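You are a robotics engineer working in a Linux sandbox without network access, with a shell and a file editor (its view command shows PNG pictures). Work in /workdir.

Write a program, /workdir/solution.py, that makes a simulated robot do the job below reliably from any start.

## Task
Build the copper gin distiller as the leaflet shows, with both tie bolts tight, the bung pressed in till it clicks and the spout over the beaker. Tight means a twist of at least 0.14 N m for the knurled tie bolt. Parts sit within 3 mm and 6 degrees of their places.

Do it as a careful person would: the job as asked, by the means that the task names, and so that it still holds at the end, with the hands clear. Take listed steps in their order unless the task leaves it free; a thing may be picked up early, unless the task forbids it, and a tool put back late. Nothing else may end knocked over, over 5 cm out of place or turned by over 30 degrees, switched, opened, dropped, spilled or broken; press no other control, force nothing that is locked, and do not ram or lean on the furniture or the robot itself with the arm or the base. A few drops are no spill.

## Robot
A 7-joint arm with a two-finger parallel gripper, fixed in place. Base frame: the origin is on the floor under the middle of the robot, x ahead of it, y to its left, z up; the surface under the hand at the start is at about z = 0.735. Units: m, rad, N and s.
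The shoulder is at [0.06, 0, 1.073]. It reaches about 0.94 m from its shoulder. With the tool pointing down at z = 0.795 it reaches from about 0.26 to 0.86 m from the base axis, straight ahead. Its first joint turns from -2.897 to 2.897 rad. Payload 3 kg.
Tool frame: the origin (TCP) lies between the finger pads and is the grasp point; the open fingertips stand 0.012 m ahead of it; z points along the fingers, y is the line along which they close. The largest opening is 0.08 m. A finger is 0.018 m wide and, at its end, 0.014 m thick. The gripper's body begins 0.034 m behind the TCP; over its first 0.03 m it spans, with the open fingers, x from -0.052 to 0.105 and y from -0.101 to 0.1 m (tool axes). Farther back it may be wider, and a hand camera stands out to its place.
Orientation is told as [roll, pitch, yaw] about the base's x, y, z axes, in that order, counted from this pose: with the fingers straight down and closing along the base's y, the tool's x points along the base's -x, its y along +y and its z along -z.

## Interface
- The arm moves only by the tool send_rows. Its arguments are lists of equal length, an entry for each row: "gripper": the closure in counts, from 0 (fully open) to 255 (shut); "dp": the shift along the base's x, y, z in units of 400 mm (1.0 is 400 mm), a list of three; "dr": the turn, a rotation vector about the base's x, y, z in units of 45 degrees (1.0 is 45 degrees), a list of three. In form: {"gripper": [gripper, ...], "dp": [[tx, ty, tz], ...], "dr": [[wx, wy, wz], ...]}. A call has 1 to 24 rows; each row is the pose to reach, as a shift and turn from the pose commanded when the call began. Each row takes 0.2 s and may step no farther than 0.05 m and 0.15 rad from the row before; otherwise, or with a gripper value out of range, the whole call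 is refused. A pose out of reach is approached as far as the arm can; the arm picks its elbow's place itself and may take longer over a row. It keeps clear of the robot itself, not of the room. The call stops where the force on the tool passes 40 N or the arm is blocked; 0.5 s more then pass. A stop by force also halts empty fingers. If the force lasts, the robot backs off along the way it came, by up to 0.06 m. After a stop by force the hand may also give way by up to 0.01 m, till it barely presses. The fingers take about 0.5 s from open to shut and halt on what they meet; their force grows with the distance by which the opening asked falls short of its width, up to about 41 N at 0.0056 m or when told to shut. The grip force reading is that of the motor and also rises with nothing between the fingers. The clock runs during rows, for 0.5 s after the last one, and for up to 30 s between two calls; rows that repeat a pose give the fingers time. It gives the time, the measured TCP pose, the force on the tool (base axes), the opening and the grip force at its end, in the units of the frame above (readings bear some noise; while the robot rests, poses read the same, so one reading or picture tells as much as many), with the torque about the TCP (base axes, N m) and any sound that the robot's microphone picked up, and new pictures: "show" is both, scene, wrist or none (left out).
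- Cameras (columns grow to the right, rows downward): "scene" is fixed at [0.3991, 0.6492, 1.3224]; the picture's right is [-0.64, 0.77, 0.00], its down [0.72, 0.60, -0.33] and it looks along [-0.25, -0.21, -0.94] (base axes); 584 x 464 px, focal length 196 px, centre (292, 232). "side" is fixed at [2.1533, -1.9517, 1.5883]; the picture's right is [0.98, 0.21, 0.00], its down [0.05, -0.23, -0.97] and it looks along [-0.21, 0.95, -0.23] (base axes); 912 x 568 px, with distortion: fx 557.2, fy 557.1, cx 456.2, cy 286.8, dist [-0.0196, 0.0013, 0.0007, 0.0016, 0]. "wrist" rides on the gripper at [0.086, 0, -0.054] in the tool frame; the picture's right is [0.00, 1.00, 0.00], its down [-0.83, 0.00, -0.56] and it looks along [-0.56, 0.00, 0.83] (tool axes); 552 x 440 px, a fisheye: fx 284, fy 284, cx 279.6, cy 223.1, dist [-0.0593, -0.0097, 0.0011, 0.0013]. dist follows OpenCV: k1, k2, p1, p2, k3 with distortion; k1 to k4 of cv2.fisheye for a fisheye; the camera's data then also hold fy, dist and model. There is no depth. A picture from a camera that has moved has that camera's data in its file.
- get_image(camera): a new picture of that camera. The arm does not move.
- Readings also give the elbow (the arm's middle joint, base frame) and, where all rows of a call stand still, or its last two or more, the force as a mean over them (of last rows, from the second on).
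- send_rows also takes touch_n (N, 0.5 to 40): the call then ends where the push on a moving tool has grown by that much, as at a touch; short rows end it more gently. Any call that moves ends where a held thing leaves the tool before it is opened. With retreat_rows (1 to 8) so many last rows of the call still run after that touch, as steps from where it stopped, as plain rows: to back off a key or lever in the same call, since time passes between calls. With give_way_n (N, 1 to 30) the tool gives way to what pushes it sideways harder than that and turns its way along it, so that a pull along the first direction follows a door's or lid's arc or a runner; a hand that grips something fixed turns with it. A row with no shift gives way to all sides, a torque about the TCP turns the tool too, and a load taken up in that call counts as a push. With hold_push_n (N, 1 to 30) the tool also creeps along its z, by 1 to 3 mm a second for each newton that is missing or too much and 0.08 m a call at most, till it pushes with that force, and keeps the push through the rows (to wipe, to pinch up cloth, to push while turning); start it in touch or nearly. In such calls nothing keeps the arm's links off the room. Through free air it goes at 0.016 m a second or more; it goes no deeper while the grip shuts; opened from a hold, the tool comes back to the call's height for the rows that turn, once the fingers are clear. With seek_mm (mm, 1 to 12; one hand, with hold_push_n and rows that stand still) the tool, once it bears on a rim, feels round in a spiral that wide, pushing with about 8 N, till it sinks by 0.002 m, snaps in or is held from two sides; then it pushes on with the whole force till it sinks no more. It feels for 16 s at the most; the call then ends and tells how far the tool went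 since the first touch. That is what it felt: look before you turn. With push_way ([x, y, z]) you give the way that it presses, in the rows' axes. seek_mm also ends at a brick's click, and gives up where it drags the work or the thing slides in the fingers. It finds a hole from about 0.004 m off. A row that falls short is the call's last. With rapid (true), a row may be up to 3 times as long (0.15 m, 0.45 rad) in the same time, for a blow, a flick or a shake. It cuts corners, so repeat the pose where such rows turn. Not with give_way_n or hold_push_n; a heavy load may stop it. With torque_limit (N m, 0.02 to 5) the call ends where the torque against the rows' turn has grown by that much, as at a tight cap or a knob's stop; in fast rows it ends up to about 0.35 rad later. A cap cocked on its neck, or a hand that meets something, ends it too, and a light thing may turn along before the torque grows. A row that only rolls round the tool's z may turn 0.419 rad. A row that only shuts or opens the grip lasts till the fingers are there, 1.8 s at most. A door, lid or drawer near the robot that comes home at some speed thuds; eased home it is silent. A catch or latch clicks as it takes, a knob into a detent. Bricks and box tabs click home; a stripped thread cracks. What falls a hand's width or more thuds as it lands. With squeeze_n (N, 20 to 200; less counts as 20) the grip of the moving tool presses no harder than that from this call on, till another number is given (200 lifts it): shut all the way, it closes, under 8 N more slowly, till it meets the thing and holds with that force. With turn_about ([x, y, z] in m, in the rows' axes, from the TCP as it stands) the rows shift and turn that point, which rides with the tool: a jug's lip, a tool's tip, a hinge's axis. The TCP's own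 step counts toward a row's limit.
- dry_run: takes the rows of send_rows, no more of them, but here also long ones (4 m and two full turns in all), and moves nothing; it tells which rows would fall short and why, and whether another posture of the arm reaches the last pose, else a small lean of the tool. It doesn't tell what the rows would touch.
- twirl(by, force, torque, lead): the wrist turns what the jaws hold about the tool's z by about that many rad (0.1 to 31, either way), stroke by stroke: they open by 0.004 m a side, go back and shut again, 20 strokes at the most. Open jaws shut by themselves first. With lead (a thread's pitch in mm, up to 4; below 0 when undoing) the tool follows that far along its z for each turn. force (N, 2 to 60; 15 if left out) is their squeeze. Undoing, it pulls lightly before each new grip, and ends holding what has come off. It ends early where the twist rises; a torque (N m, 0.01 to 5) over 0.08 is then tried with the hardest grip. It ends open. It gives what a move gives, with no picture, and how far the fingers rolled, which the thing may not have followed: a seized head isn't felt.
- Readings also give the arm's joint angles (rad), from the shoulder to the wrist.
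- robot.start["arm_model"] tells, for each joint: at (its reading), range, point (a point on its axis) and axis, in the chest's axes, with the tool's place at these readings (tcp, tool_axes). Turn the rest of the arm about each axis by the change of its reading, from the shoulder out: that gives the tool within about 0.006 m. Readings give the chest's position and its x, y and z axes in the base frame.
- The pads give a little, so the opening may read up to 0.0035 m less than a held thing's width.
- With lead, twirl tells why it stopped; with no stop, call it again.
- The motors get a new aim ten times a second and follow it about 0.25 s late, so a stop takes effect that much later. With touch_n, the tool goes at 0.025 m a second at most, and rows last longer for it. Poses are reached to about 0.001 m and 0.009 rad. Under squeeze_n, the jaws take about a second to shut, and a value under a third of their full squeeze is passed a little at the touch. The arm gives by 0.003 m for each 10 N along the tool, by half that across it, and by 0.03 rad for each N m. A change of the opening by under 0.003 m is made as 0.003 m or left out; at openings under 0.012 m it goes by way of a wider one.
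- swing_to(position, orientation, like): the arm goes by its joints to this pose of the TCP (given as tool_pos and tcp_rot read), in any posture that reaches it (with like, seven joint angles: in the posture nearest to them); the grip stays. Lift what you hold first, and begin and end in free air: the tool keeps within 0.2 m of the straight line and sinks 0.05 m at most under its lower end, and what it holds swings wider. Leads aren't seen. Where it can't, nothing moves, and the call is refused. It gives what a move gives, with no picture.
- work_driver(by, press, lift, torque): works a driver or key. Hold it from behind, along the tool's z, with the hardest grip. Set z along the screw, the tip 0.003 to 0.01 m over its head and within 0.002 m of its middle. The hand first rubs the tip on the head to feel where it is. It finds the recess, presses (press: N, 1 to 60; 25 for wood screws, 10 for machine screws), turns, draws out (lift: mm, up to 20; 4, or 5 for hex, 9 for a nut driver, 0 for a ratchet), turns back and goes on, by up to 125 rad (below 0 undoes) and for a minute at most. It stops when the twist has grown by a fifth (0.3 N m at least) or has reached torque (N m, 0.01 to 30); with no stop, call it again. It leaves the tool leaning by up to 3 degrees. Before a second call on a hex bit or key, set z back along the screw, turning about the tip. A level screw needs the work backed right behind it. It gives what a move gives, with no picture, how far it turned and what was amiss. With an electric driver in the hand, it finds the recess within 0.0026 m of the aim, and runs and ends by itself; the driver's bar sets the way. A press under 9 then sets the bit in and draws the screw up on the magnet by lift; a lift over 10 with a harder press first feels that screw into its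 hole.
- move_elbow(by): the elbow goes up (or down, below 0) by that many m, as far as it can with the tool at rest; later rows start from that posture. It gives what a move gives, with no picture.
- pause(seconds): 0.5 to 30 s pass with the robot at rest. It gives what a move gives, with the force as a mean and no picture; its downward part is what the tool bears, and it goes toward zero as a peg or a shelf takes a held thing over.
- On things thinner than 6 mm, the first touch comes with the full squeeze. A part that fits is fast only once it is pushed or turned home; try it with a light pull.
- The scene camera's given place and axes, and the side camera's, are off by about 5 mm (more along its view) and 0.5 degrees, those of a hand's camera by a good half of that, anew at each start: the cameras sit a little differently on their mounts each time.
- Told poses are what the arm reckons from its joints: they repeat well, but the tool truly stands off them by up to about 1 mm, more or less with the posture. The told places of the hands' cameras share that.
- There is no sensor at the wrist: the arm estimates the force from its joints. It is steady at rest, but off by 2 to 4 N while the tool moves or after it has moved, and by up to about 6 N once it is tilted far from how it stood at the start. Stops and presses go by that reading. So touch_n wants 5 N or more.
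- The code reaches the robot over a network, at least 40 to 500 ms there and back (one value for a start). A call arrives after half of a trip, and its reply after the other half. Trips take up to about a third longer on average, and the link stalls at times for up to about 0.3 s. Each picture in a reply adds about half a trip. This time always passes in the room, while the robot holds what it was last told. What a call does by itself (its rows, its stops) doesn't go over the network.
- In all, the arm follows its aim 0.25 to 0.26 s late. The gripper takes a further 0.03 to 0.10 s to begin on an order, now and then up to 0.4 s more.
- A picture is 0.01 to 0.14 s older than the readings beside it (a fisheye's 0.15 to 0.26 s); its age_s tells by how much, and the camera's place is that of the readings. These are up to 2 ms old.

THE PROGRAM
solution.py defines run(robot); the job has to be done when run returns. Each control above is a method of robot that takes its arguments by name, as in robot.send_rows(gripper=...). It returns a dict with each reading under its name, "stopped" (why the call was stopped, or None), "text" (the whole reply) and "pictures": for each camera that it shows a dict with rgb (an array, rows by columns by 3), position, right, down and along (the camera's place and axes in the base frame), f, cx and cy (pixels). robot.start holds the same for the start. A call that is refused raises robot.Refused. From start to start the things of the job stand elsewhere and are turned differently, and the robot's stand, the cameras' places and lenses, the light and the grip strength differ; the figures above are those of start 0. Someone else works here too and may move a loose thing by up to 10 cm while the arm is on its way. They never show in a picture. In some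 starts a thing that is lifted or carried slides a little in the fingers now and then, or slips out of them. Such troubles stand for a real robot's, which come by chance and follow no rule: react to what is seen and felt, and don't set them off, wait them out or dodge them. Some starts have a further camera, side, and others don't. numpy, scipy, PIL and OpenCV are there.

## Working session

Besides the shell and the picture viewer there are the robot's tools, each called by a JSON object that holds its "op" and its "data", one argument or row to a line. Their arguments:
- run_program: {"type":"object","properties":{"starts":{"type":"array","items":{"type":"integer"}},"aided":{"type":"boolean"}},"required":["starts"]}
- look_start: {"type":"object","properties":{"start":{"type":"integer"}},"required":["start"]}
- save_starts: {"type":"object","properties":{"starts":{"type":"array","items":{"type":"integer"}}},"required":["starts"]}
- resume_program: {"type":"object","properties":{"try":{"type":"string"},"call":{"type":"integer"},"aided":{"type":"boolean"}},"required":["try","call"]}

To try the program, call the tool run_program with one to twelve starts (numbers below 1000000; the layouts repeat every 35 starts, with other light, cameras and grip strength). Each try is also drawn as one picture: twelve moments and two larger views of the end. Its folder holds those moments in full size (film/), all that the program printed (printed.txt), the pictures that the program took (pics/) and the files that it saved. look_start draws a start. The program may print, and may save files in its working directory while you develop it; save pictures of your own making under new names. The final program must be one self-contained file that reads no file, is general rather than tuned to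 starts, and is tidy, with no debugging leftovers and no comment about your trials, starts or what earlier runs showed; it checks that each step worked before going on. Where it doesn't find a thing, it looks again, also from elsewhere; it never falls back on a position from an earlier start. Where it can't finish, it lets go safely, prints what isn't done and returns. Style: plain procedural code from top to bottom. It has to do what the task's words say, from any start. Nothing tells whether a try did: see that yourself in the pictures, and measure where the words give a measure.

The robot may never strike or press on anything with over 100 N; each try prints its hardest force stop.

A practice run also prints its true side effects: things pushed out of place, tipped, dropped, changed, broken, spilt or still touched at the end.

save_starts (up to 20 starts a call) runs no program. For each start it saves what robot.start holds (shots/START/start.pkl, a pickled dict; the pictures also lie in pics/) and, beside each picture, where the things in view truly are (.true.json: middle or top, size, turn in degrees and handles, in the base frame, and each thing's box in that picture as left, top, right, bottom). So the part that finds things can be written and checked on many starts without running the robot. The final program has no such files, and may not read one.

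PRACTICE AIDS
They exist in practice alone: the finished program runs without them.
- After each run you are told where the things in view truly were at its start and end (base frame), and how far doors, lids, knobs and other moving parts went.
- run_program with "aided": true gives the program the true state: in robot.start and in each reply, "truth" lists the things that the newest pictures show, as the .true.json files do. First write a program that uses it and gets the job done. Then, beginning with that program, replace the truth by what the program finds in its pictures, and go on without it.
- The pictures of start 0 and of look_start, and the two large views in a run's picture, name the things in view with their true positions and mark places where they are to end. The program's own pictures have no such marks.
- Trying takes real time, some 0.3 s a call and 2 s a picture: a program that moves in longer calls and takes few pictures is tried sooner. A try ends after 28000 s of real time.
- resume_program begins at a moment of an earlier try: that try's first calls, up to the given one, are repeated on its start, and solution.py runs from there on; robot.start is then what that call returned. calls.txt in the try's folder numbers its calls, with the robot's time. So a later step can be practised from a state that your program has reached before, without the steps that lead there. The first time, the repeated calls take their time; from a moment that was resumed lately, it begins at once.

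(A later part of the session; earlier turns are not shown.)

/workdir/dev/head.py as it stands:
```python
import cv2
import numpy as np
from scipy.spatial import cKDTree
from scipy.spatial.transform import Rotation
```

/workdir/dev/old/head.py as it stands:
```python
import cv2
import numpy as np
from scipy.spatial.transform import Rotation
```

View /workdir/dev/m1.png

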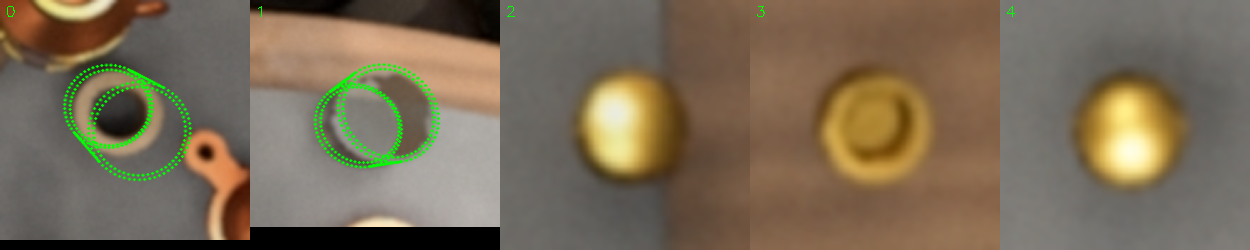

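```bash
cd /workdir/dev; ls; wc -l head.py v*.py m*.py
```

```text
a.txt
b.txt
build.py
cal.pkl
cal_0.pkl
cal_1.pkl
cal_10.pkl
cal_11.pkl
cal_2.pkl
cal_3.pkl
cal_4.pkl
cal_5.pkl
cal_6.pkl
cal_7.pkl
cal_8.pkl
cal_9.pkl
cam.py
cand_0.pkl
cand_1.pkl
cand_10.pkl
cand_11.pkl
cand_2.pkl
cand_3.pkl
cand_4.pkl
cand_5.pkl
cand_6.pkl
cand_7.pkl
cand_8.pkl
cand_9.pkl
col.pkl
data.py
dbg.py
devtools.py
e1.py
ed.py
env.py
ex1.py
ex2.py
ex3.py
ex4.py
fix4.pkl
head.py
l0.png
l1.png
l2.png
lay.py
lf.py
lg.sh
lib0.py
lib1.py
m1.png
m1_arm.py
m2.png
m2_plan.py
m3.png
m3_look.py
m4_job.py
m5_bolts.py
m_base.py
m_cal.py
m_col.py
m_parts.py
m_rods.py
meas.py
mkres.py
mont.py
old
refine.py
res.py
t_base.py
t_cal.py
t_grip.py
t_hold.py
t_mem.py
t_search.py
t_slide.py
t_survey.py
tmp.py
tmp2.py
v1_shapes.py
v2_kit.py
v3_vision.py
v4_find.py
x1.py
x2.py
    5 head.py
  147 v1_shapes.py
   51 v2_kit.py
  234 v3_vision.py
  185 v4_find.py
  104 m1_arm.py
  190 m2_plan.py
  198 m3_look.py
  267 m4_job.py
   86 m5_bolts.py
    6 m_base.py
   14 m_cal.py
   35 m_col.py
   29 m_parts.py
   43 m_rods.py
   50 meas.py
   19 mkres.py
   14 mont.py
 1677 total
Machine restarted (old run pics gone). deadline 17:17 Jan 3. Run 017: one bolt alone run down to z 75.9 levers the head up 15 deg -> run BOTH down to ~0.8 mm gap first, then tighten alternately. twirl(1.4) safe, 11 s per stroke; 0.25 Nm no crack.
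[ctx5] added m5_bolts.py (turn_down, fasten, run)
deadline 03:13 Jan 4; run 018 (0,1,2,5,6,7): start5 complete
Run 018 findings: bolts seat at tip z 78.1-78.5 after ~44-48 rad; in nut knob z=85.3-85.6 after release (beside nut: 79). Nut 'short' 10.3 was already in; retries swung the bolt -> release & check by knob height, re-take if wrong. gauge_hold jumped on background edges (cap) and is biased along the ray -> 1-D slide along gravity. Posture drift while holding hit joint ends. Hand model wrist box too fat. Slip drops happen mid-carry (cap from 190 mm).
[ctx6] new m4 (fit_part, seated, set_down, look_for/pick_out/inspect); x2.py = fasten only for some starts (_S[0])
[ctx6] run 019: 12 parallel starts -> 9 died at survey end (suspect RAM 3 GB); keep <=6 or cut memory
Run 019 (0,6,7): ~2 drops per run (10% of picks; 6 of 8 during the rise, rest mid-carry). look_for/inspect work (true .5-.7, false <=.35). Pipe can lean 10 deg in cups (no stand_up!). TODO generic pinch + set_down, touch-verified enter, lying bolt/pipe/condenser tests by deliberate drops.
```

```bash
cd /workdir/dev; cat head.py v1_shapes.py v2_kit.py
```

```text
import cv2
import numpy as np
from scipy.spatial import cKDTree
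from scipy.spatial.transform import Rotation


# ---------------------------------------------------------------- geometry

UP = np.array([0.0, 0.0, 1.0])
DOWNWARD = np.diag([-1.0, 1.0, -1.0])


def unit(v):
    v = np.asarray(v, float)
    return v / (np.linalg.norm(v, axis=-1, keepdims=True) + 1e-12)


def ramp(x, low, high):
    return np.clip((x - low) / (high - low), 0, 1)


def wrap(angle):
    return (angle + np.pi) % (2 * np.pi) - np.pi


def turn(rotvec):
    return Rotation.from_rotvec(rotvec).as_matrix()


def turn_z(angle):
    return turn(np.multiply.outer(angle, UP))


def turn_between(a, b):
    axis = np.cross(unit(a), unit(b))
    if np.linalg.norm(axis) < 1e-9:
        axis = 1e-9 * np.cross(a, [1.0, 0.3, 0.2])
    return turn(unit(axis) * angle_between(a, b))


def angle_between(a, b):
    return np.arccos(np.clip((unit(a) * unit(b)).sum(-1), -1, 1))


def pose(position=(0, 0, 0), rotation=np.eye(3)):
    """One 4 x 4 pose, or an array of them."""
    T = np.zeros(np.broadcast_shapes(np.shape(position)[:-1], np.shape(rotation)[:-2]) + (4, 4))
    T[..., :3, :3], T[..., :3, 3], T[..., 3, 3] = rotation, position, 1
    return T


def inverse(T):
    return np.linalg.inv(T)


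def carry(T, points):
    return np.asarray(points, float) @ T[:3, :3].T + T[:3, 3]


def shifted(T, shift):
    return pose(T[..., :3, 3] + shift, T[..., :3, :3])


def heading(T):
    return float(np.arctan2(T[1, 0], T[0, 0]))


def lattice(*axes):
    return np.stack(np.meshgrid(*axes, indexing='ij'), -1).reshape(-1, len(axes))


def spread(rows, count):
    """So many rows, taken evenly from an array."""
    return rows[(np.arange(count) * 0.618034 % 1 * len(rows)).astype(int)]


# ---------------------------------------------------------------- the kit (sizes in mm)

COPPER, BRASS, RED, WHITE, PALE, DULL, ANY = range(7)


def make_shape(bodies=(), rods=(), sheets=(), clear=False):
    """A shape, in metres, from turned bodies (x, y, profile of (radius, height, colour)), rods (from, to, radius,
    colour) and sheets (corner, two sides, colour): its sharp rims, its round flanks, its skin and what it fills."""
    rims, flanks, lines, skin, solids, starts = [], [], [], [], [], []
    for x, y, profile in bodies:
        starts.append(len(skin))
        rz = np.array([p[:2] for p in profile], float)
        low = rz[:, 1].min()
        grid = np.zeros((int((rz[:, 1].max() - low) * 4) + 4, int(rz[:, 0].max() * 4) + 4), np.uint8)
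        cv2.fillPoly(grid, [np.round((rz - [0, low]) * 4).astype(np.int32) + [0, 1]], 1)
        solids.append((x, y, low, cv2.erode(grid, np.ones((5, 5), np.uint8)) > 0))
        for i, (r, z, colour) in enumerate(profile):
            dr, dz = rz[(i + 1) % len(rz)] - rz[i]
            before, after = unit(rz[i] - rz[i - 1]), unit([dr, dz])
            bend = np.arctan2(before[0] * after[1] - before[1] * after[0], before @ after)
            if r > 0 and (abs(bend) > 0.42 or colour != profile[i - 1][2]):
                for a in np.linspace(0, 2 * np.pi, int(24 + 1.8 * r), endpoint=False):
                    rims.append((x + r * np.cos(a), y + r * np.sin(a), z, -np.sin(a), np.cos(a), 0, 1 if bend > 0 else 0.4))
            count = max(1, round(np.hypot(dr, dz) / 3))
            for s in (np.arange(count) + 0.5) / count:
                radius = r + s * dr
                if dz > 0:
                    flanks.append((x, y, radius, z + s * dz, dr / dz))
                for a in np.linspace(0, 2 * np.pi, int(1.5 * radius), endpoint=False) + 2.4 * s * count:
                    skin.append((x + radius * np.cos(a), y + radius * np.sin(a), z + s * dz,
                                 after[1] * np.cos(a), after[1] * np.sin(a), -after[0], colour))
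    for a, b, radius, colour in rods:
        starts.append(len(skin))
        a, b = np.array(a, float), np.array(b, float)
        count = max(1, round(np.linalg.norm(b - a) / (3 if radius else 5)))
        side = unit(np.cross(b - a, [0.5, 0.6, 0.7]))
        for s in (np.arange(count) + 0.5) / count:
            normals = turn(np.outer(np.arange(6) * np.pi / 3 + 2.4 * s * count, unit(b - a))) @ side
            lines.append((*(a + s * (b - a)), *unit(b - a), radius))
            skin += [(*(a + s * (b - a) + radius * n), *n, colour) for n in normals[:6 if radius else 1]]
    for corner, u, v, colour in sheets:
        starts.append(len(skin))
        shares = lattice(*[np.linspace(0, 1, int(np.linalg.norm(side) / 12) + 2) for side in (u, v)])
        skin += [(*p, *unit(np.cross(u, v)), colour) for p in corner + shares @ [u, v]]
    metric = [0.001] * 3 + [1] * 4
    rims, skin = np.reshape(rims, (-1, 7)) * metric, np.array(skin) * metric
    hull = np.vstack([skin[:, :3], rims[:, :3]])
    return dict(rims=rims, skin=skin, hull=hull, middle=(hull.min(0) + hull.max(0)) / 2, sketches={},
                pieces=[spread(piece, 150) for piece in np.split(skin[:, :3], starts[1:])],
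                flanks=np.reshape(flanks, (-1, 5)) * [0.001, 0.001, 0.001, 0.001, 1],
                lines=np.reshape(lines, (-1, 7)) * [0.001, 0.001, 0.001, 1, 1, 1, 0.001], solids=solids, clear=clear, bodies=bodies)


def turned(colour, *points, at=(0, 0)):
    return *at, [(*p, colour)[:3] for p in points]


def tube(at, outer, bore, low, high, colour=BRASS):
    return turned(colour, (bore, low), (outer, low), (outer, high), (bore, high), at=at)


def bent(points, radius, colour):
    return [(a, b, radius, colour) for a, b in zip(points, points[1:])]


def frame(x0, x1, y0, y1, z):
    return bent([(x0, y0, z), (x1, y0, z), (x1, y1, z), (x0, y1, z), (x0, y0, z)], 0, ANY)


def crate(width, depth, height, colour):
    x, y = width / 2, depth / 2
    walls = [((-x, -y, 0), (width, 0, 0)), ((x, -y, 0), (0, depth, 0)), ((-x, y, 0), (0, -depth, 0))]
    return make_shape(rods=frame(-x, x, -y, y, height), sheets=[(*wall, (0, 0, height), colour) for wall in walls]
                      + [((-x, -y, height), (width, 0, 0), (0, depth, 0), ANY)])


NUTS, WELL, PORT, POST, RING = [(0, -46), (0, 46)], (-39.8, -26.9), (-39.8, 26.9), (125, 0), (125, -52)
KNOB = [(11.25, 152, BRASS), (11.2, 166, BRASS), (9.4, 168, BRASS), (0, 168)]
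SHAPES = dict(
    base=make_shape(
        [turned(COPPER, (0, 12), (60.5, 12), (65.4, 20.5), (65, 66.3), (58.1, 76.8), (24, 77.5, DULL), (0, 77.5)),
         tube((0, 0), 29, 24.4, 77.5, 88), tube(WELL, 7, 4, 77.5, 102), tube(PORT, 11.5, 7.3, 77.5, 91.5),
         tube(RING, 25.2, 22.4, 12, 18), *[tube(nut, 8, 3.9, 77.5, 89.5) for nut in NUTS],
         turned(BRASS, (0, 12), (19.8, 12), (19.8, 13.6), (8.5, 20), (8.5, 80), (16.2, 86), (17, 110.5), (12.6, 110.2),
                (12.6, 89.2), (0, 89.2), at=POST)], frame(-75, 175, -80, 80, 12)),
    plate=make_shape([turned(COPPER, (0, 0), (22.5, 0), (22.5, 3.8), (28.8, 3.8), (29, 9), (23.6, 9.3), (21.3, 12.9), (6, 13),
                             (6.1, 22.2), (4.7, 23.7), (0, 23.7))]),
    cap=make_shape([turned(BRASS, (6.5, 0), (11, 0), (11, 11.6), (9.5, 14.1), (0, 15.5), (0, 11), (6.5, 11))]),
    glass=make_shape([turned(WHITE, (24.2, 0), (27.6, 0), (27.8, 2), (27.4, 2, ANY), (27.3, 26.2), (28.1, 26.4), (28, 28.2),
                             (23.7, 28.2, ANY))]),
    chamber=make_shape([turned(COPPER, (0, 0), (22.5, 0), (22.5, 4), (29, 4), (29, 40.1), (24.7, 40.1), (24.5, 8), (0, 8))]),
    basket=make_shape([turned(DULL, (0, 0), (22, 0), (22.2, 26), (20.2, 26), (20, 20), (0, 20))]),
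    head=make_shape([turned(COPPER, (0, 0), (22.5, 0), (22.5, 4), (29, 4), (29, 10), (23.5, 10), (22.5, 17), (18, 25),
                            (10.5, 31, BRASS), (10.5, 44, BRASS), (7.3, 44, BRASS), (7, 31), (0, 31)),
                     *[tube(nut, 10.5, 4.2, 4, 10, COPPER) for nut in NUTS]]),
    condenser=make_shape(
        [turned(COPPER, (0, 0, BRASS), (11.6, 0, BRASS), (11.6, 22), (19, 28), (19, 135, BRASS), (19, 140), (19, 151.2),
                (10.5, 159.5, BRASS), (10.5, 174, BRASS), (7.4, 174, BRASS), (7, 159.5), (0, 159.5))],
        bent([(0, -19, 41.5), (0, -47, 35.8), (0, -53, 27), (0, -53.5, 4)], 3.3, COPPER)
        + [((0, 19, z), (0, 34, z), 2.8, BRASS) for z in (67, 125.5)]),
    thermometer=make_shape([turned(ANY, (0, 0), (2.45, 0), (2.45, 25), (15, 26.2), (15, 36.2), (13.6, 37.2, PALE), (0, 37.2))]),
    beaker=make_shape([turned(DULL, (0, 0), (21, 0), (21, 55), (19, 55), (19, 3), (0, 3))], clear=True),
    bung=make_shape([turned(RED, (0, 0), (5, 0), (6.4, 3), (6.4, 11.7), (11.9, 11.7), (11.9, 23.7), (10.45, 25.7), (0, 25.7))]),
    bolt=make_shape([turned(ANY, (0, 0), (2.6, 0), (2.8, 152, BRASS), *KNOB)]),
    knob=make_shape([turned(BRASS, (0, 152), *KNOB)]),
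    tip=make_shape([turned(DULL, (0, 0), (2.4, 0), (2.5, 12), (2.3, 14), (0, 22))]),
    pipe=make_shape(rods=bent([(-62.5, 0, 0), (-62.5, 0, 34), (-60.2, 0, 42.7), (-53.8, 0, 49.2), (-45, 0, 51.5), (45, 0, 51.5),
                               (53.8, 0, 49.2), (60.2, 0, 42.7), (62.5, 0, 34), (62.5, 0, 0)], 5.9, COPPER)),
    holders=make_shape([tube((-60, -165), 15, 7, 0, 13.5, ANY), tube((320, -200), 10.5, 4, 0, 25, ANY),
                        tube((435, -40), 20, 12.5, 0, 21, ANY), *[tube((x, -125), 14, 7, 0, 14, ANY) for x in (242.5, 367.5)],
                        *[tube((x, 50), 11, 4, 0, 50, ANY) for x in (400, 460)],
                        *[turned(ANY, (0, 0), (16, 0), (16, 7), (0, 7), at=(-145, y)) for y in (35, -55, -145)]]),
    leaflet=make_shape(rods=bent([(-205, 0, 0), (205, 0, 0), (205, 148, 256), (-205, 148, 256), (-205, 0, 0)], 0, ANY),
                       sheets=[((-205, 0, 0), (410, 0, 0), (0, 148, 256), WHITE)]),
    bin=crate(228, 300, 100, DULL),
    box=crate(157, 149, 76, ANY))
TABLE, MAT, MAT_HEIGHT = 0.735, (-0.388, 0.488, -0.245, 0.082), 0.009
BOARD, BOARD_HEIGHT, BOILER_RADIUS, BOILER_HEIGHT = (-0.075, 0.175, -0.08, 0.08), 0.012, 0.058, 0.0775
PADS, PAD_RADIUS, PAD_HEIGHT = [(-0.145, 0.035), (-0.145, -0.055), (-0.145, -0.145)], 0.016, 0.007
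HOLDERS = dict(bolt=[(0.4, 0.05, 0.025), (0.46, 0.05, 0.025)], pipe=[(0.305, -0.125, 0.007)])
ROUND = ('plate', 'cap', 'glass', 'chamber', 'basket', 'thermometer', 'beaker', 'bung', 'bolt')

# How a part can lie once it has fallen over: its tilt and its turn about its own axis (degrees).
LIES = dict(plate=[(150, 0), (90, 0)], cap=[(90, 0), (180, 0)], glass=[(90, 0)], chamber=[(90, 0), (180, 0)],
            basket=[(90, 0), (180, 0)], beaker=[(90, 0), (180, 0)], bung=[(60, 0), (90, 0), (180, 0)],
            thermometer=[(66, 0), (90, 0), (180, 0)], bolt=[(88, 0)], pipe=[(90, 0)],
            head=[(118, 75), (118, 105), (144, 0), (180, 0)], condenser=[(90, 76), (90, 284), (104, 28), (104, 332), (90, 180)])
```

```bash
cd /workdir/dev; cat v3_vision.py v4_find.py
```

```text
# ---------------------------------------------------------------- pictures

MOUNT = pose([0.0863, 0.0002, -0.0545], np.array([[0, 1, 0], [-0.827, 0, -0.5622], [-0.5622, 0, 0.827]]).T)
STATE = dict(lens=np.eye(4), balance=np.ones(3))


def to_pixels(view, c):
    """Pixels of points that are given in the camera's own axes."""
    radial = np.hypot(c[..., 0], c[..., 1]) + 1e-9
    angle = np.arctan2(radial, c[..., 2])
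    k, a2 = view['dist'], angle * angle
    scale = angle * (1 + a2 * (k[0] + a2 * (k[1] + a2 * (k[2] + a2 * k[3])))) / radial
    return np.stack([view['cx'] + view['f'] * scale * c[..., 0], view['cy'] + view['fy'] * scale * c[..., 1]], -1)


def camera(view):
    return view['told'] @ STATE['lens']


def project(view, points):
    return to_pixels(view, carry(inverse(camera(view)), points))


def paint(mask, pixels, value, margin):
    corners = cv2.convexHull(np.round(pixels).astype(np.int32))
    cv2.fillConvexPoly(mask, corners, value)
    cv2.polylines(mask, [corners], True, value, 2 * margin)


def make_view(picture, gap):
    """A wrist picture with its edges, its materials and a mask: 2 for the room, 1 for the fingers, 0 for the rest."""
    axes = Rotation.from_matrix(np.array([picture['right'], picture['down'], picture['along']]).T).as_matrix()
    view = {key: picture[key] for key in ('f', 'fy', 'cx', 'cy', 'dist')}
    rgb = cv2.GaussianBlur(np.asarray(picture['rgb'], np.float32), (0, 0), 0.6)
    gx, gy = cv2.Sobel(rgb, -1, 1, 0) / 8, cv2.Sobel(rgb, -1, 0, 1) / 8
    doubled = np.stack([(gx * gx - gy * gy).sum(-1), 2 * (gx * gy).sum(-1)], -1)
    size = np.linalg.norm(doubled, axis=-1) + 1e-6
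    contrast = np.sqrt(size) / (rgb.mean(-1) + 25)
    crisp = np.maximum(0, contrast - 0.6 * cv2.GaussianBlur(contrast, (0, 0), 2.5) - 0.004)
    view.update(told=pose(picture['position'], axes), gap=gap, rgb=rgb, blur=None,
                edges=doubled * (crisp / (crisp + 0.015) / size)[..., None])
    mask = np.zeros(rgb.shape[:2], np.uint8)
    cv2.circle(mask[:-5, :-5], (round(view['cx']), round(view['cy'])), round(0.93 * view['f']), 2, -1)
    mask[:5], mask[:, :5] = 0, 0
    from_tool = inverse(MOUNT @ STATE['lens'])
    brink = to_pixels(view, np.array([[-1, y, 0.28] for y in np.linspace(-2, 2, 25)]) @ from_tool[:3, :3].T)
    cv2.fillPoly(mask, [np.vstack([brink, brink[::-1] + [0, 400]]).astype(np.int32)], 0)
    fingers = np.full_like(mask, 2)
    for side in (-1, 1):
        for y0, y1, z0, z1 in ((0, 0.0155, -0.009, 0.012), (0.008, 0.023, -0.02, -0.008), (0.009, 0.028, -0.04, -0.02)):
            corners = lattice([-0.0105, 0.0105], side * (gap / 2 + np.array([y0, y1])), [z0, z1])
            paint(fingers, to_pixels(view, carry(from_tool, corners)), 1, 2)
    view.update(mask=np.minimum(mask, fingers), known=np.full(mask.shape, 9, np.float32))
    sort_colours(view)
    return view


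def sort_colours(view):
    hue, saturation, value = cv2.split(cv2.cvtColor((view['rgb'] * STATE['balance']).astype(np.float32), cv2.COLOR_RGB2HSV))
    hue = (hue + 90) % 360 - 90
    vivid = ramp(saturation + 0.0009 * (value - 150), 0.48, 0.6) * ramp(value, 12, 30)
    glare = 0.6 * ramp(view['rgb'].max(-1), 225, 248)
    bright = np.maximum(ramp(value / (cv2.blur(value, (41, 41)) + 1), 1.0, 1.25), ramp(value, 170, 220))
    grey = ramp(saturation, 0.3, 0.15)
    colours = [np.maximum(vivid * ramp(hue, 6, 11) * ramp(hue, 34, 27), glare),
               np.maximum(vivid * ramp(hue, 27, 35) * ramp(hue, 75, 60), glare),
               vivid * ramp(hue, -25, -12) * ramp(hue, 12, 7),
               bright * grey, (0.7 + 0.3 * bright) * grey, 1 - vivid, np.ones_like(hue)]
    view['colours'] = np.rint(255 * np.stack(colours, -1)).astype(np.uint8)


def pixel_index(view, c):
    """For points in the camera's axes: the flat index of each one's pixel, and the mask value that it needs to be seen."""
    rows, columns = view['mask'].shape
    uv = np.rint(to_pixels(view, c)).astype(np.int32)
    index = np.clip(uv[..., 1], 0, rows - 1) * columns + np.clip(uv[..., 0], 0, columns - 1)
    return index * (c[..., 2] > 0), 1 + (np.abs(c[..., 0]) > view['gap'] / 2 - 0.001)


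def in_sight(view, points):
    index, need = pixel_index(view, carry(inverse(camera(view)), points))
    return view['mask'].ravel()[index] >= need


def sample(image, uv):
    return cv2.remap(image, uv.astype(np.float32), None, cv2.INTER_LINEAR)


def inside(shape, points):
    """Which points, given in the shape's axes, lie within its turned bodies."""
    points, out = (1000 * points).astype(np.float32), np.zeros(points.shape[:-1], bool)
    for x, y, low, grid in shape['solids']:
        r = (np.hypot(points[..., 0] - x, points[..., 1] - y) * 4).astype(int)
        z = ((points[..., 2] - low) * 4 + 1).astype(int)
        out |= grid[np.clip(z, 0, len(grid) - 1), np.minimum(r, grid.shape[1] - 1)]
    return out


def hidden(shape, points, eye):
    """Which points the shape hides from the eye; both are given in the shape's axes."""
    steps = np.cumsum(0.001 + 0.0002 * np.arange(32))
    return inside(shape, points[:, None] + unit(eye - points)[:, None] * steps[:, None]).any(1)


def screened(view, points, screens):
    """Which points lie behind the screens, things that are given as (kind, pose)."""
    out = np.zeros(len(points), bool)
    for kind, T in screens:
        out |= hidden(SHAPES[kind], carry(inverse(T), points), carry(inverse(T), camera(view)[:3, 3]))
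    return out


def outline(shape, eye):
    """The edges that a shape shows to an eye, as rows of point, direction and weight."""
    parts, line = [shape['rims']], shape['lines']
    x, y, r, z, slope = shape['flanks'].T
    cosine = (r + slope * (eye[2] - z)) / (np.hypot(eye[0] - x, eye[1] - y) + 1e-9)
    across = unit(np.cross(line[:, 3:6], eye - line[:, :3])) * line[:, 6:]
    for side in (-1, 1):
        a = np.arctan2(eye[1] - y, eye[0] - x) + side * np.arccos(np.clip(cosine, -1, 1))
        along = unit(np.stack([slope * np.cos(a), slope * np.sin(a), np.ones_like(a)], -1))
        parts.append(np.c_[x + r * np.cos(a), y + r * np.sin(a), z, along, np.ones_like(a)][np.abs(cosine) < 0.95])
        parts.append(np.c_[line[:, :3] + side * across, line[:, 3:6], np.where(line[:, 6] > 0, 1, 0.5)])
    edge = np.vstack(parts)
    edge[:, 6] *= np.linalg.norm(np.cross(edge[:, 3:6], unit(eye - edge[:, :3])), axis=1)
    return edge if shape['clear'] else edge[~hidden(shape, edge[:, :3], eye)]


def sketch(shape, key):
    """A few edge and skin points of a shape as seen from a rounded direction and distance."""
    if key not in shape['sketches']:
        *way, far = np.unravel_index(key, (13, 13, 13, 16))
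        eye = shape['middle'] + unit(np.array(way) - 6) * 0.05 * 1.5 ** far
        skin = shape['skin'][(unit(eye - shape['skin'][:, :3]) * shape['skin'][:, 3:6]).sum(1) > 0.3]
        skin = spread(skin[skin[:, 6] != ANY] if (skin[:, 6] != ANY).any() else shape['skin'], 90)
        skin = skin[np.argsort(hidden(shape, skin[:, :3], eye), kind='stable')[:24]]
        edge = outline(shape, eye)
        shape['sketches'][key] = np.vstack([skin, spread(edge, 232) if len(edge) else np.zeros((232, 7))]).astype(np.float32)
    return shape['sketches'][key]


def edge_field(view, blur):
    if view['blur'] != blur:
        field = cv2.GaussianBlur(view['edges'], (0, 0), blur) * np.float32(1 + 0.45 * blur)
        size = np.maximum(1, cv2.magnitude(*cv2.split(field)))
        view.update(blur=blur, field=(field / size[..., None]).reshape(-1, 2).astype(np.float16))
    return view['field']


def rate(kind, poses, views, slack=0.002, points=48, tint=0.85, screens=()):
    """How well each pose of a part matches the views, 0 to 1, by its edges (within the slack) and its colours."""
    shape = SHAPES[kind]
    sums = np.zeros((5, len(poses)))
    for view in views:
        local = (inverse(camera(view)) @ poses)[:, :3].astype(np.float32)
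        centre = local[:, :, :3] @ shape['middle'] + local[:, :, 3]
        distance = np.linalg.norm(centre, axis=1)
        some = np.flatnonzero((centre[:, 2] > 0.55 * distance) & (distance < 0.5 + 3 * np.ptp(shape['hull'][:, 0])))
        if not len(some):
            continue
        blur = float(np.clip(1.5 ** np.round(np.log(slack * view['f'] / distance[some].min()) / np.log(1.5)), 0.45, 8))
        for part in np.array_split(some, len(some) * points // 60000 + 1):
            R, far = local[part, :, :3], distance[part]
            way = np.rint(-6 * (centre[part, None] @ R)[:, 0] / far[:, None]).astype(int) + 6
            keys, which = np.unique(np.ravel_multi_index((*way.T, np.rint(np.log(far / 0.05) / 0.405).astype(int)),
                                                         (13, 13, 13, 16), mode='clip'), return_inverse=True)
            rows = np.array([sketch(shape, key)[:24 + points] for key in keys])[which]
            c = rows[..., :3] @ R.transpose(0, 2, 1) + local[part, None, :, 3]
            index, need = pixel_index(view, c)
            seen = (view['mask'].ravel()[index] >= need) * (0.3 / far[:, None]) ** 1.5
            if screens:
                seen *= ~screened(view, carry(camera(view), c.reshape(-1, 3)), screens).reshape(seen.shape)
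            free = view['known'].ravel()[index] > c[..., 2]
            seen *= 0.4 + 0.6 * free
            colour = view['colours'].reshape(-1, ANY + 1)[index[:, :24], rows[:, :24, 6].astype(int)] * free[:, :24] / 255
            c, along = c[:, 24:], rows[:, 24:, 3:6] @ R.transpose(0, 2, 1)
            shrink = along[..., 2] / (far[:, None].astype(np.float32) + c[..., 2])
            tx, ty = along[..., 0] - shrink * c[..., 0], along[..., 1] - shrink * c[..., 1]
            field = edge_field(view, blur)[index[:, 24:]] * free[:, 24:, None]
            edge = (field[..., 0] * (ty * ty - tx * tx) - 2 * field[..., 1] * tx * ty) / (tx * tx + ty * ty + 1e-9)
            weight = seen[:, 24:] * rows[:, 24:, 6]
            sums[:4, part] += [(weight * edge).mean(1), weight.mean(1), (seen[:, :24] * colour).mean(1), seen[:, :24].mean(1)]
    return np.maximum(0, sums[0] / (sums[1] + 0.25)) * (1 - tint + tint * sums[2] / (sums[3] + 0.05))


def edge_misses(kind, T, view, reach, screens=()):
    """For the outline of a part at pose T: its points, how far the picture's edges lie beside them (pixels),
    how that changes as a point shifts, and weights."""
    shape, eye = SHAPES[kind], camera(view)[:3, 3]
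    edge = outline(shape, carry(inverse(T), eye))
    points = carry(T, edge[:, :3])
    keep = in_sight(view, points) & ~screened(view, points, screens)
    points, edge = points[keep], edge[keep]
    if not len(points):
        return points, np.zeros(0), points, np.zeros(0)
    uv = project(view, points)
    rates = np.stack([(project(view, points + 1e-5 * axis) - uv) / 1e-5 for axis in np.eye(3)], -1)
    tangent = unit((rates @ (edge[:, 3:6] @ T[:3, :3].T)[..., None])[..., 0])
    normal = tangent[:, ::-1] * [1, -1]
    steps = np.arange(-reach - 1.5, reach + 1.51, 0.5)
    across = uv[:, None] + normal[:, None] * steps[:, None]
    colours = sum(sample(view['rgb'], across + k * tangent[:, None]) for k in (-1.2, 0, 1.2)) / 3
    rise, steps = np.linalg.norm(colours[:, 4:] - colours[:, :-4], axis=-1), steps[2:-2]
    contrast = rise / (colours[:, 2:-2].mean(-1) + 25)
    peak = (rise[:, 1:-1] >= rise[:, :-2]) & (rise[:, 1:-1] > rise[:, 2:])
    merit = peak * np.sqrt(contrast[:, 1:-1]) * np.exp(-0.5 * (steps[1:-1] / (0.7 * reach)) ** 2)
    k, n = merit.argmax(1) + 1, np.arange(len(uv))
    a, b, c = rise[n, k - 1], rise[n, k], rise[n, k + 1]
    miss = steps[k] + 0.25 * np.clip((a - c) / np.minimum(a - 2 * b + c, -1e-6), -1, 1)
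    weight = edge[:, 6] * (merit.max(1) > 0) * ramp(contrast[n, k], 0.03, 0.2) / (1 + (miss / (0.35 * reach)) ** 2) ** 2
    return points, miss, (normal[:, None] @ rates)[:, 0], weight


def fit(kind, T, views, freedom=(0.005, 0.005, 0.003, 0.2, 0.2, 0.2), reaches=(4, 3, 3, 2, 2, 2), screens=(), lens=False):
    """The pose near T whose outline lies best on the views' edges. Freedom is how far it may shift and turn
    (six sizes, or a matrix with such moves as its columns). With lens, the camera's seat on the hand is fitted too."""
    moves = np.diag(freedom) if np.ndim(freedom) == 1 else np.asarray(freedom)
    seat = np.array([0.004] * 3 + [0.006] * 3) * lens
    total = np.zeros(moves.shape[1] + 6)
    for reach in reaches:
        H, g, centre = np.eye(len(total)), -total, carry(T, SHAPES[kind]['middle'])
        for view in views:
            points, miss, rates, weight = edge_misses(kind, T, view, reach, screens)
            eye = camera(view)
            J = np.hstack([np.hstack([rates, np.cross(points - centre, rates)]) @ moves,
                           -seat * np.hstack([rates @ eye[:3, :3], np.cross(points - eye[:3, 3], rates) @ eye[:3, :3]])])
            H, g = H + 0.4 * (J.T * weight) @ J, g + 0.4 * (J.T * weight) @ miss
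        step = np.linalg.solve(H, g)
        total, change = total + step, moves @ step[:-6]
        T = pose(centre + change[:3], turn(change[3:])) @ shifted(T, -centre)
        STATE['lens'] = STATE['lens'] @ pose(seat[:3] * step[-6:-3], turn(seat[3:] * step[-3:]))
    return T


# ---------------------------------------------------------------- finding things

THINGS = []


def ground(points):
    """The height of the table, the mat, its pads, the still's board or its boiler under points."""
    x, y, _ = np.moveaxis(carry(inverse(STATE['mat']), points), -1, 0)
    level = np.full(x.shape, -MAT_HEIGHT)
    for (x0, x1, y0, y1), height in ((MAT, 0), (BOARD, BOARD_HEIGHT)):
        level[(x > x0) & (x < x1) & (y > y0) & (y < y1)] = height
    for px, py, radius, height in [(*pad, PAD_RADIUS, PAD_HEIGHT) for pad in PADS] + [(0, 0, BOILER_RADIUS, BOILER_HEIGHT)]:
        level[np.hypot(x - px, y - py) < radius] = height
    return STATE['mat'][2, 3] + level


def height_over_ground(poses, points):
    """For each pose, how high over the ground the lowest of the points is that ride with it."""
    points = (poses[:, :3, :3] @ points.T + poses[:, :3, 3:]).transpose(0, 2, 1)
    return (points[..., 2] - ground(points)).min(1)


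def table_spots(step):
    spots = carry(STATE['mat'], lattice(np.arange(-0.52, 0.57, step), np.arange(-0.285, 0.22, step), [0]))
    return np.c_[spots[:, :2], ground(spots)]


def resting(kind, spots, rotations):
    """Poses of a part in the rotations, with its middle over the spots and its lowest point as high as they are."""
    shape = SHAPES[kind]
    shifts = -rotations @ shape['middle']
    shifts[..., 2] = -(rotations[..., 2, :] @ shape['hull'].T).min(-1)
    return pose(spots + shifts, rotations).reshape(-1, 4, 4)


def size_of(kind):
    return np.linalg.norm(SHAPES[kind]['hull'] - SHAPES[kind]['middle'], axis=1).max()


def middle(kind, T):
    return T[..., :3, :3] @ SHAPES[kind]['middle'] + T[..., :3, 3]


def peaks(kind, poses, scores, count, apart=0.015):
    """The best few poses that lie apart from each other."""
    places, scores, best = middle(kind, poses)[:, :2], scores.copy(), []
    while len(best) < count and scores.max() > 0.01:
        best.append(poses[scores.argmax()])
        scores[np.linalg.norm(places - places[scores.argmax()], axis=1) < apart] = 0
    return best


def judge(kind, T, views, tint=0.85, screens=()):
    return float(rate(kind, T[None], views, 0.0005, 232, tint, screens)[0])


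def cover(view, things):
    """Note how far off the view shows known things, so that a search skips what is not well in front of them."""
    view['known'][:] = 9
    pieces = [carry(inverse(camera(view)) @ thing['T'], piece) for thing in things for piece in SHAPES[thing['kind']]['pieces']]
    pieces = [c[c[:, 2] > 0.3 * np.linalg.norm(c, axis=1)] for c in pieces]
    for distance, c in sorted([(c[:, 2].min(), c) for c in pieces if len(c)], key=lambda entry: -entry[0]):
        paint(view['known'], to_pixels(view, c), float(distance) - 0.04, 2)


def find_base(views, level):
    """The still's base, from pictures taken high over the table, and how well it matches."""
    spots = lattice(np.arange(-0.3, 0.95, 0.008), np.arange(-0.9, 0.9, 0.008), [level])
    spots = spots[np.abs(np.hypot(spots[:, 0], spots[:, 1]) - 0.6) < 0.32]
    found = []
    for T in peaks('base', pose(spots), rate('base', pose(spots), views, 0.005), 4, 0.05):
        near = T[:3, 3] + lattice(*[np.arange(-0.012, 0.013, 0.004)] * 2, [0])
        poses = pose(near[:, None], turn_z(np.radians(np.arange(0, 360, 5)))).reshape(-1, 4, 4)
        T = fit('base', poses[rate('base', poses, views, 0.003, 120).argmax()], views, (0.01, 0.01, 0.005, 0, 0, 0.1))
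        found.append((judge('base', T, views), T))
    return max(found, key=lambda entry: entry[0], default=(0, None))


def calibrate(T, views):
    """Fit the base and the camera's true seat on the hand to close pictures from all round."""
    rows, offsets = [np.diag([0.02] * 3 + [0.1] * 3)], [np.zeros(6)]
    for view in views:
        steps = lattice(*[np.arange(-0.012, 0.0121, 0.0015)] * 2, [-0.006, 0, 0.006]) @ camera(view)[:3, :3].T
        seen = shifted(T, steps)[rate('base', shifted(T, steps), [view], 0.001, 200).argmax()]
        seen = fit('base', seen, [view], (0.005, 0.005, 0.005, 0, 0, 0.05))
        rows.append(np.hstack([np.eye(3), -camera(view)[:3, :3]]))
        offsets.append(seen[:3, 3] - T[:3, 3])
    change = np.linalg.lstsq(np.vstack(rows), np.concatenate(offsets), rcond=None)[0]
    STATE['lens'] = STATE['lens'] @ pose(change[3:])
    return fit('base', shifted(T, change[:3]), views, (0.01, 0.01, 0.01, 0, 0, 0.05), (4, 4, 3, 3, 2, 2, 2, 2), lens=True)


def balance_white(views):
    spots = carry(STATE['mat'], lattice(np.linspace(*MAT[:2], 40), np.linspace(MAT[2], -0.09, 10), [0]))
    grey = np.median(np.vstack([sample(view['rgb'], project(view, spots)[None])[0][in_sight(view, spots)] for view in views]), 0)
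    STATE['balance'] = grey.mean() / grey
    for view in views:
        sort_colours(view)


def find_scenery(kind, views, angles):
    """Something large that stands on the table round the mat, or None."""
    B = STATE['mat']
    spots = lattice(np.arange(-0.75, 0.7, 0.01), np.arange(-0.3, 0.45, 0.01), [-MAT_HEIGHT])
    spots = spots[(spots[:, 0] < MAT[0]) | (spots[:, 0] > MAT[1]) | (spots[:, 1] > MAT[3])]
    poses = B @ pose(spots[:, None], turn_z(np.array(angles))).reshape(-1, 4, 4)
    found = [fit(kind, T, views, (0.01, 0.01, 0, 0, 0, 0.1), (8, 6, 4, 3, 2))
             for T in peaks(kind, poses, rate(kind, poses, views, 0.006), 4)]
    return max([(judge(kind, T, views), T) for T in found], key=lambda entry: entry[0], default=(0, None))


def holder_of(kind, T):
    """The point about which a part pivots if it stands in one of its holders, else None."""
    for spot in HOLDERS.get(kind, ()):
        if T[2, 2] > 0.97 and np.linalg.norm(carry(T, spot[2] * UP) - carry(STATE['mat'], spot)) < 0.014:
            return carry(STATE['mat'], spot)
    return None


def in_holders(kind):
    return [STATE['mat'] @ pose([x, y, 0]) for x, y, _ in HOLDERS.get(kind, ())]


def freedom_of(kind, T, shift=0.005, tilt=0.15):
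    """The moves that a fit may make: round parts are not turned about their axis, and a part in a holder pivots in it."""
    moves, pivot = np.zeros((6, 6)), holder_of(kind, T)
    moves[:3, :3], moves[3:, 3:] = shift * np.eye(3), tilt * T[:3, :3] * [1, 1, kind not in ROUND]
    if pivot is not None:
        moves = moves * [0.1, 0.1, 0.3, 0.15 if kind == 'bolt' else 0.6, 0.15, 0.1]
        moves[:3, 3:] = np.cross(moves[3:, 3:].T, middle(kind, T) - pivot).T
    return moves


def nearest(views, point):
    return sorted([view for view in views if in_sight(view, point[None])[0]],
                  key=lambda view: np.linalg.norm(camera(view)[:3, 3] - point))[:5]


def search(kind, views, spots, rotations, count):
    """The likeliest rough poses of a part that rests on one of the spots in one of the rotations."""
    scores = np.array([rate(kind, resting(kind, spots, R), views, 0.0025, 36) for R in rotations])
    best = np.argsort(-scores.max(0))[:2000]
    return peaks(kind, resting(kind, spots[best], rotations[scores.argmax(0)[best]]), scores.max(0)[best], count)


def headings(kind, tilt, spin):
    """The rotations of a part that lies so tilted and turned, all round in steps that suit its size."""
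    count = 1 if kind in ROUND and tilt % 180 == 0 else int(size_of(kind) * 1000)
    return turn_z(np.arange(count) * 2 * np.pi / count) @ turn([np.radians(tilt), 0, 0]) @ turn_z(np.radians(spin))


def scatter(kind, T, moves, count):
    """Poses strewn round T within about three times the moves, and how far off each one is."""
    centre = middle(kind, T)
    draws = np.random.default_rng(0).normal(size=(count, moves.shape[1])) * np.linspace(0, 1.8, count)[:, None] ** 0.5
    changes = draws @ moves.T
    return pose(centre + changes[:, :3], turn(changes[:, 3:])) @ shifted(T, -centre), (draws ** 2).sum(1)


def close_in(kind, T, views, screens=()):
    """The best match of a part, however it is tilted, near a rough pose, and its score. Near the ground it rests on that."""
    views, hull = nearest(views, middle(kind, T)), spread(SHAPES[kind]['hull'][::-1], 200)
    grounded = height_over_ground(T[None], hull)[0] < 0.012
    if kind in ('head', 'condenser'):
        steps = np.arange(-0.008, 0.0081, 0.004)
        poses = (T @ pose(lattice(steps, steps, [0])[:, None], turn_z(np.radians(np.arange(0, 360, 8))))).reshape(-1, 4, 4)
        T = poses[rate(kind, poses, views, 0.002, 160).argmax()]
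    for scale in (1, 0.6, 0.3):
        poses = scatter(kind, T, freedom_of(kind, T, 0.003 * scale, min(0.2, 0.008 / size_of(kind)) * scale), 1500)[0]
        poses[:, 2, 3] -= grounded * height_over_ground(poses, hull)
        T = poses[rate(kind, poses, views, 0.0025 * scale, 100).argmax()]
    T = fit(kind, T, views, freedom_of(kind, T, 0.002, 0.1), (3, 2, 2, 2), screens)
    return judge(kind, T, views, screens=screens), T


def refit(kind, T, views, moves, screens=(), bonus=1.04):
    """The best match of a part within about three times the moves from pose T, and its score by edges alone.
    The match nearest to T gets the bonus."""
    poses, offsets = scatter(kind, T, moves, 2500)
    scores = rate(kind, poses, views, 0.0012, 100, 0) - 0.002 * offsets
    found = [fit(kind, start, views, moves * 0.5, (4, 3, 2, 2, 2), screens) for start in (T, *poses[np.argsort(-scores)[:9:3]])]
    scores = np.array([judge(kind, match, views, 0, screens) for match in found])
    best = (scores * [bonus, 1, 1, 1]).argmax()
    return scores[best], found[best]
```

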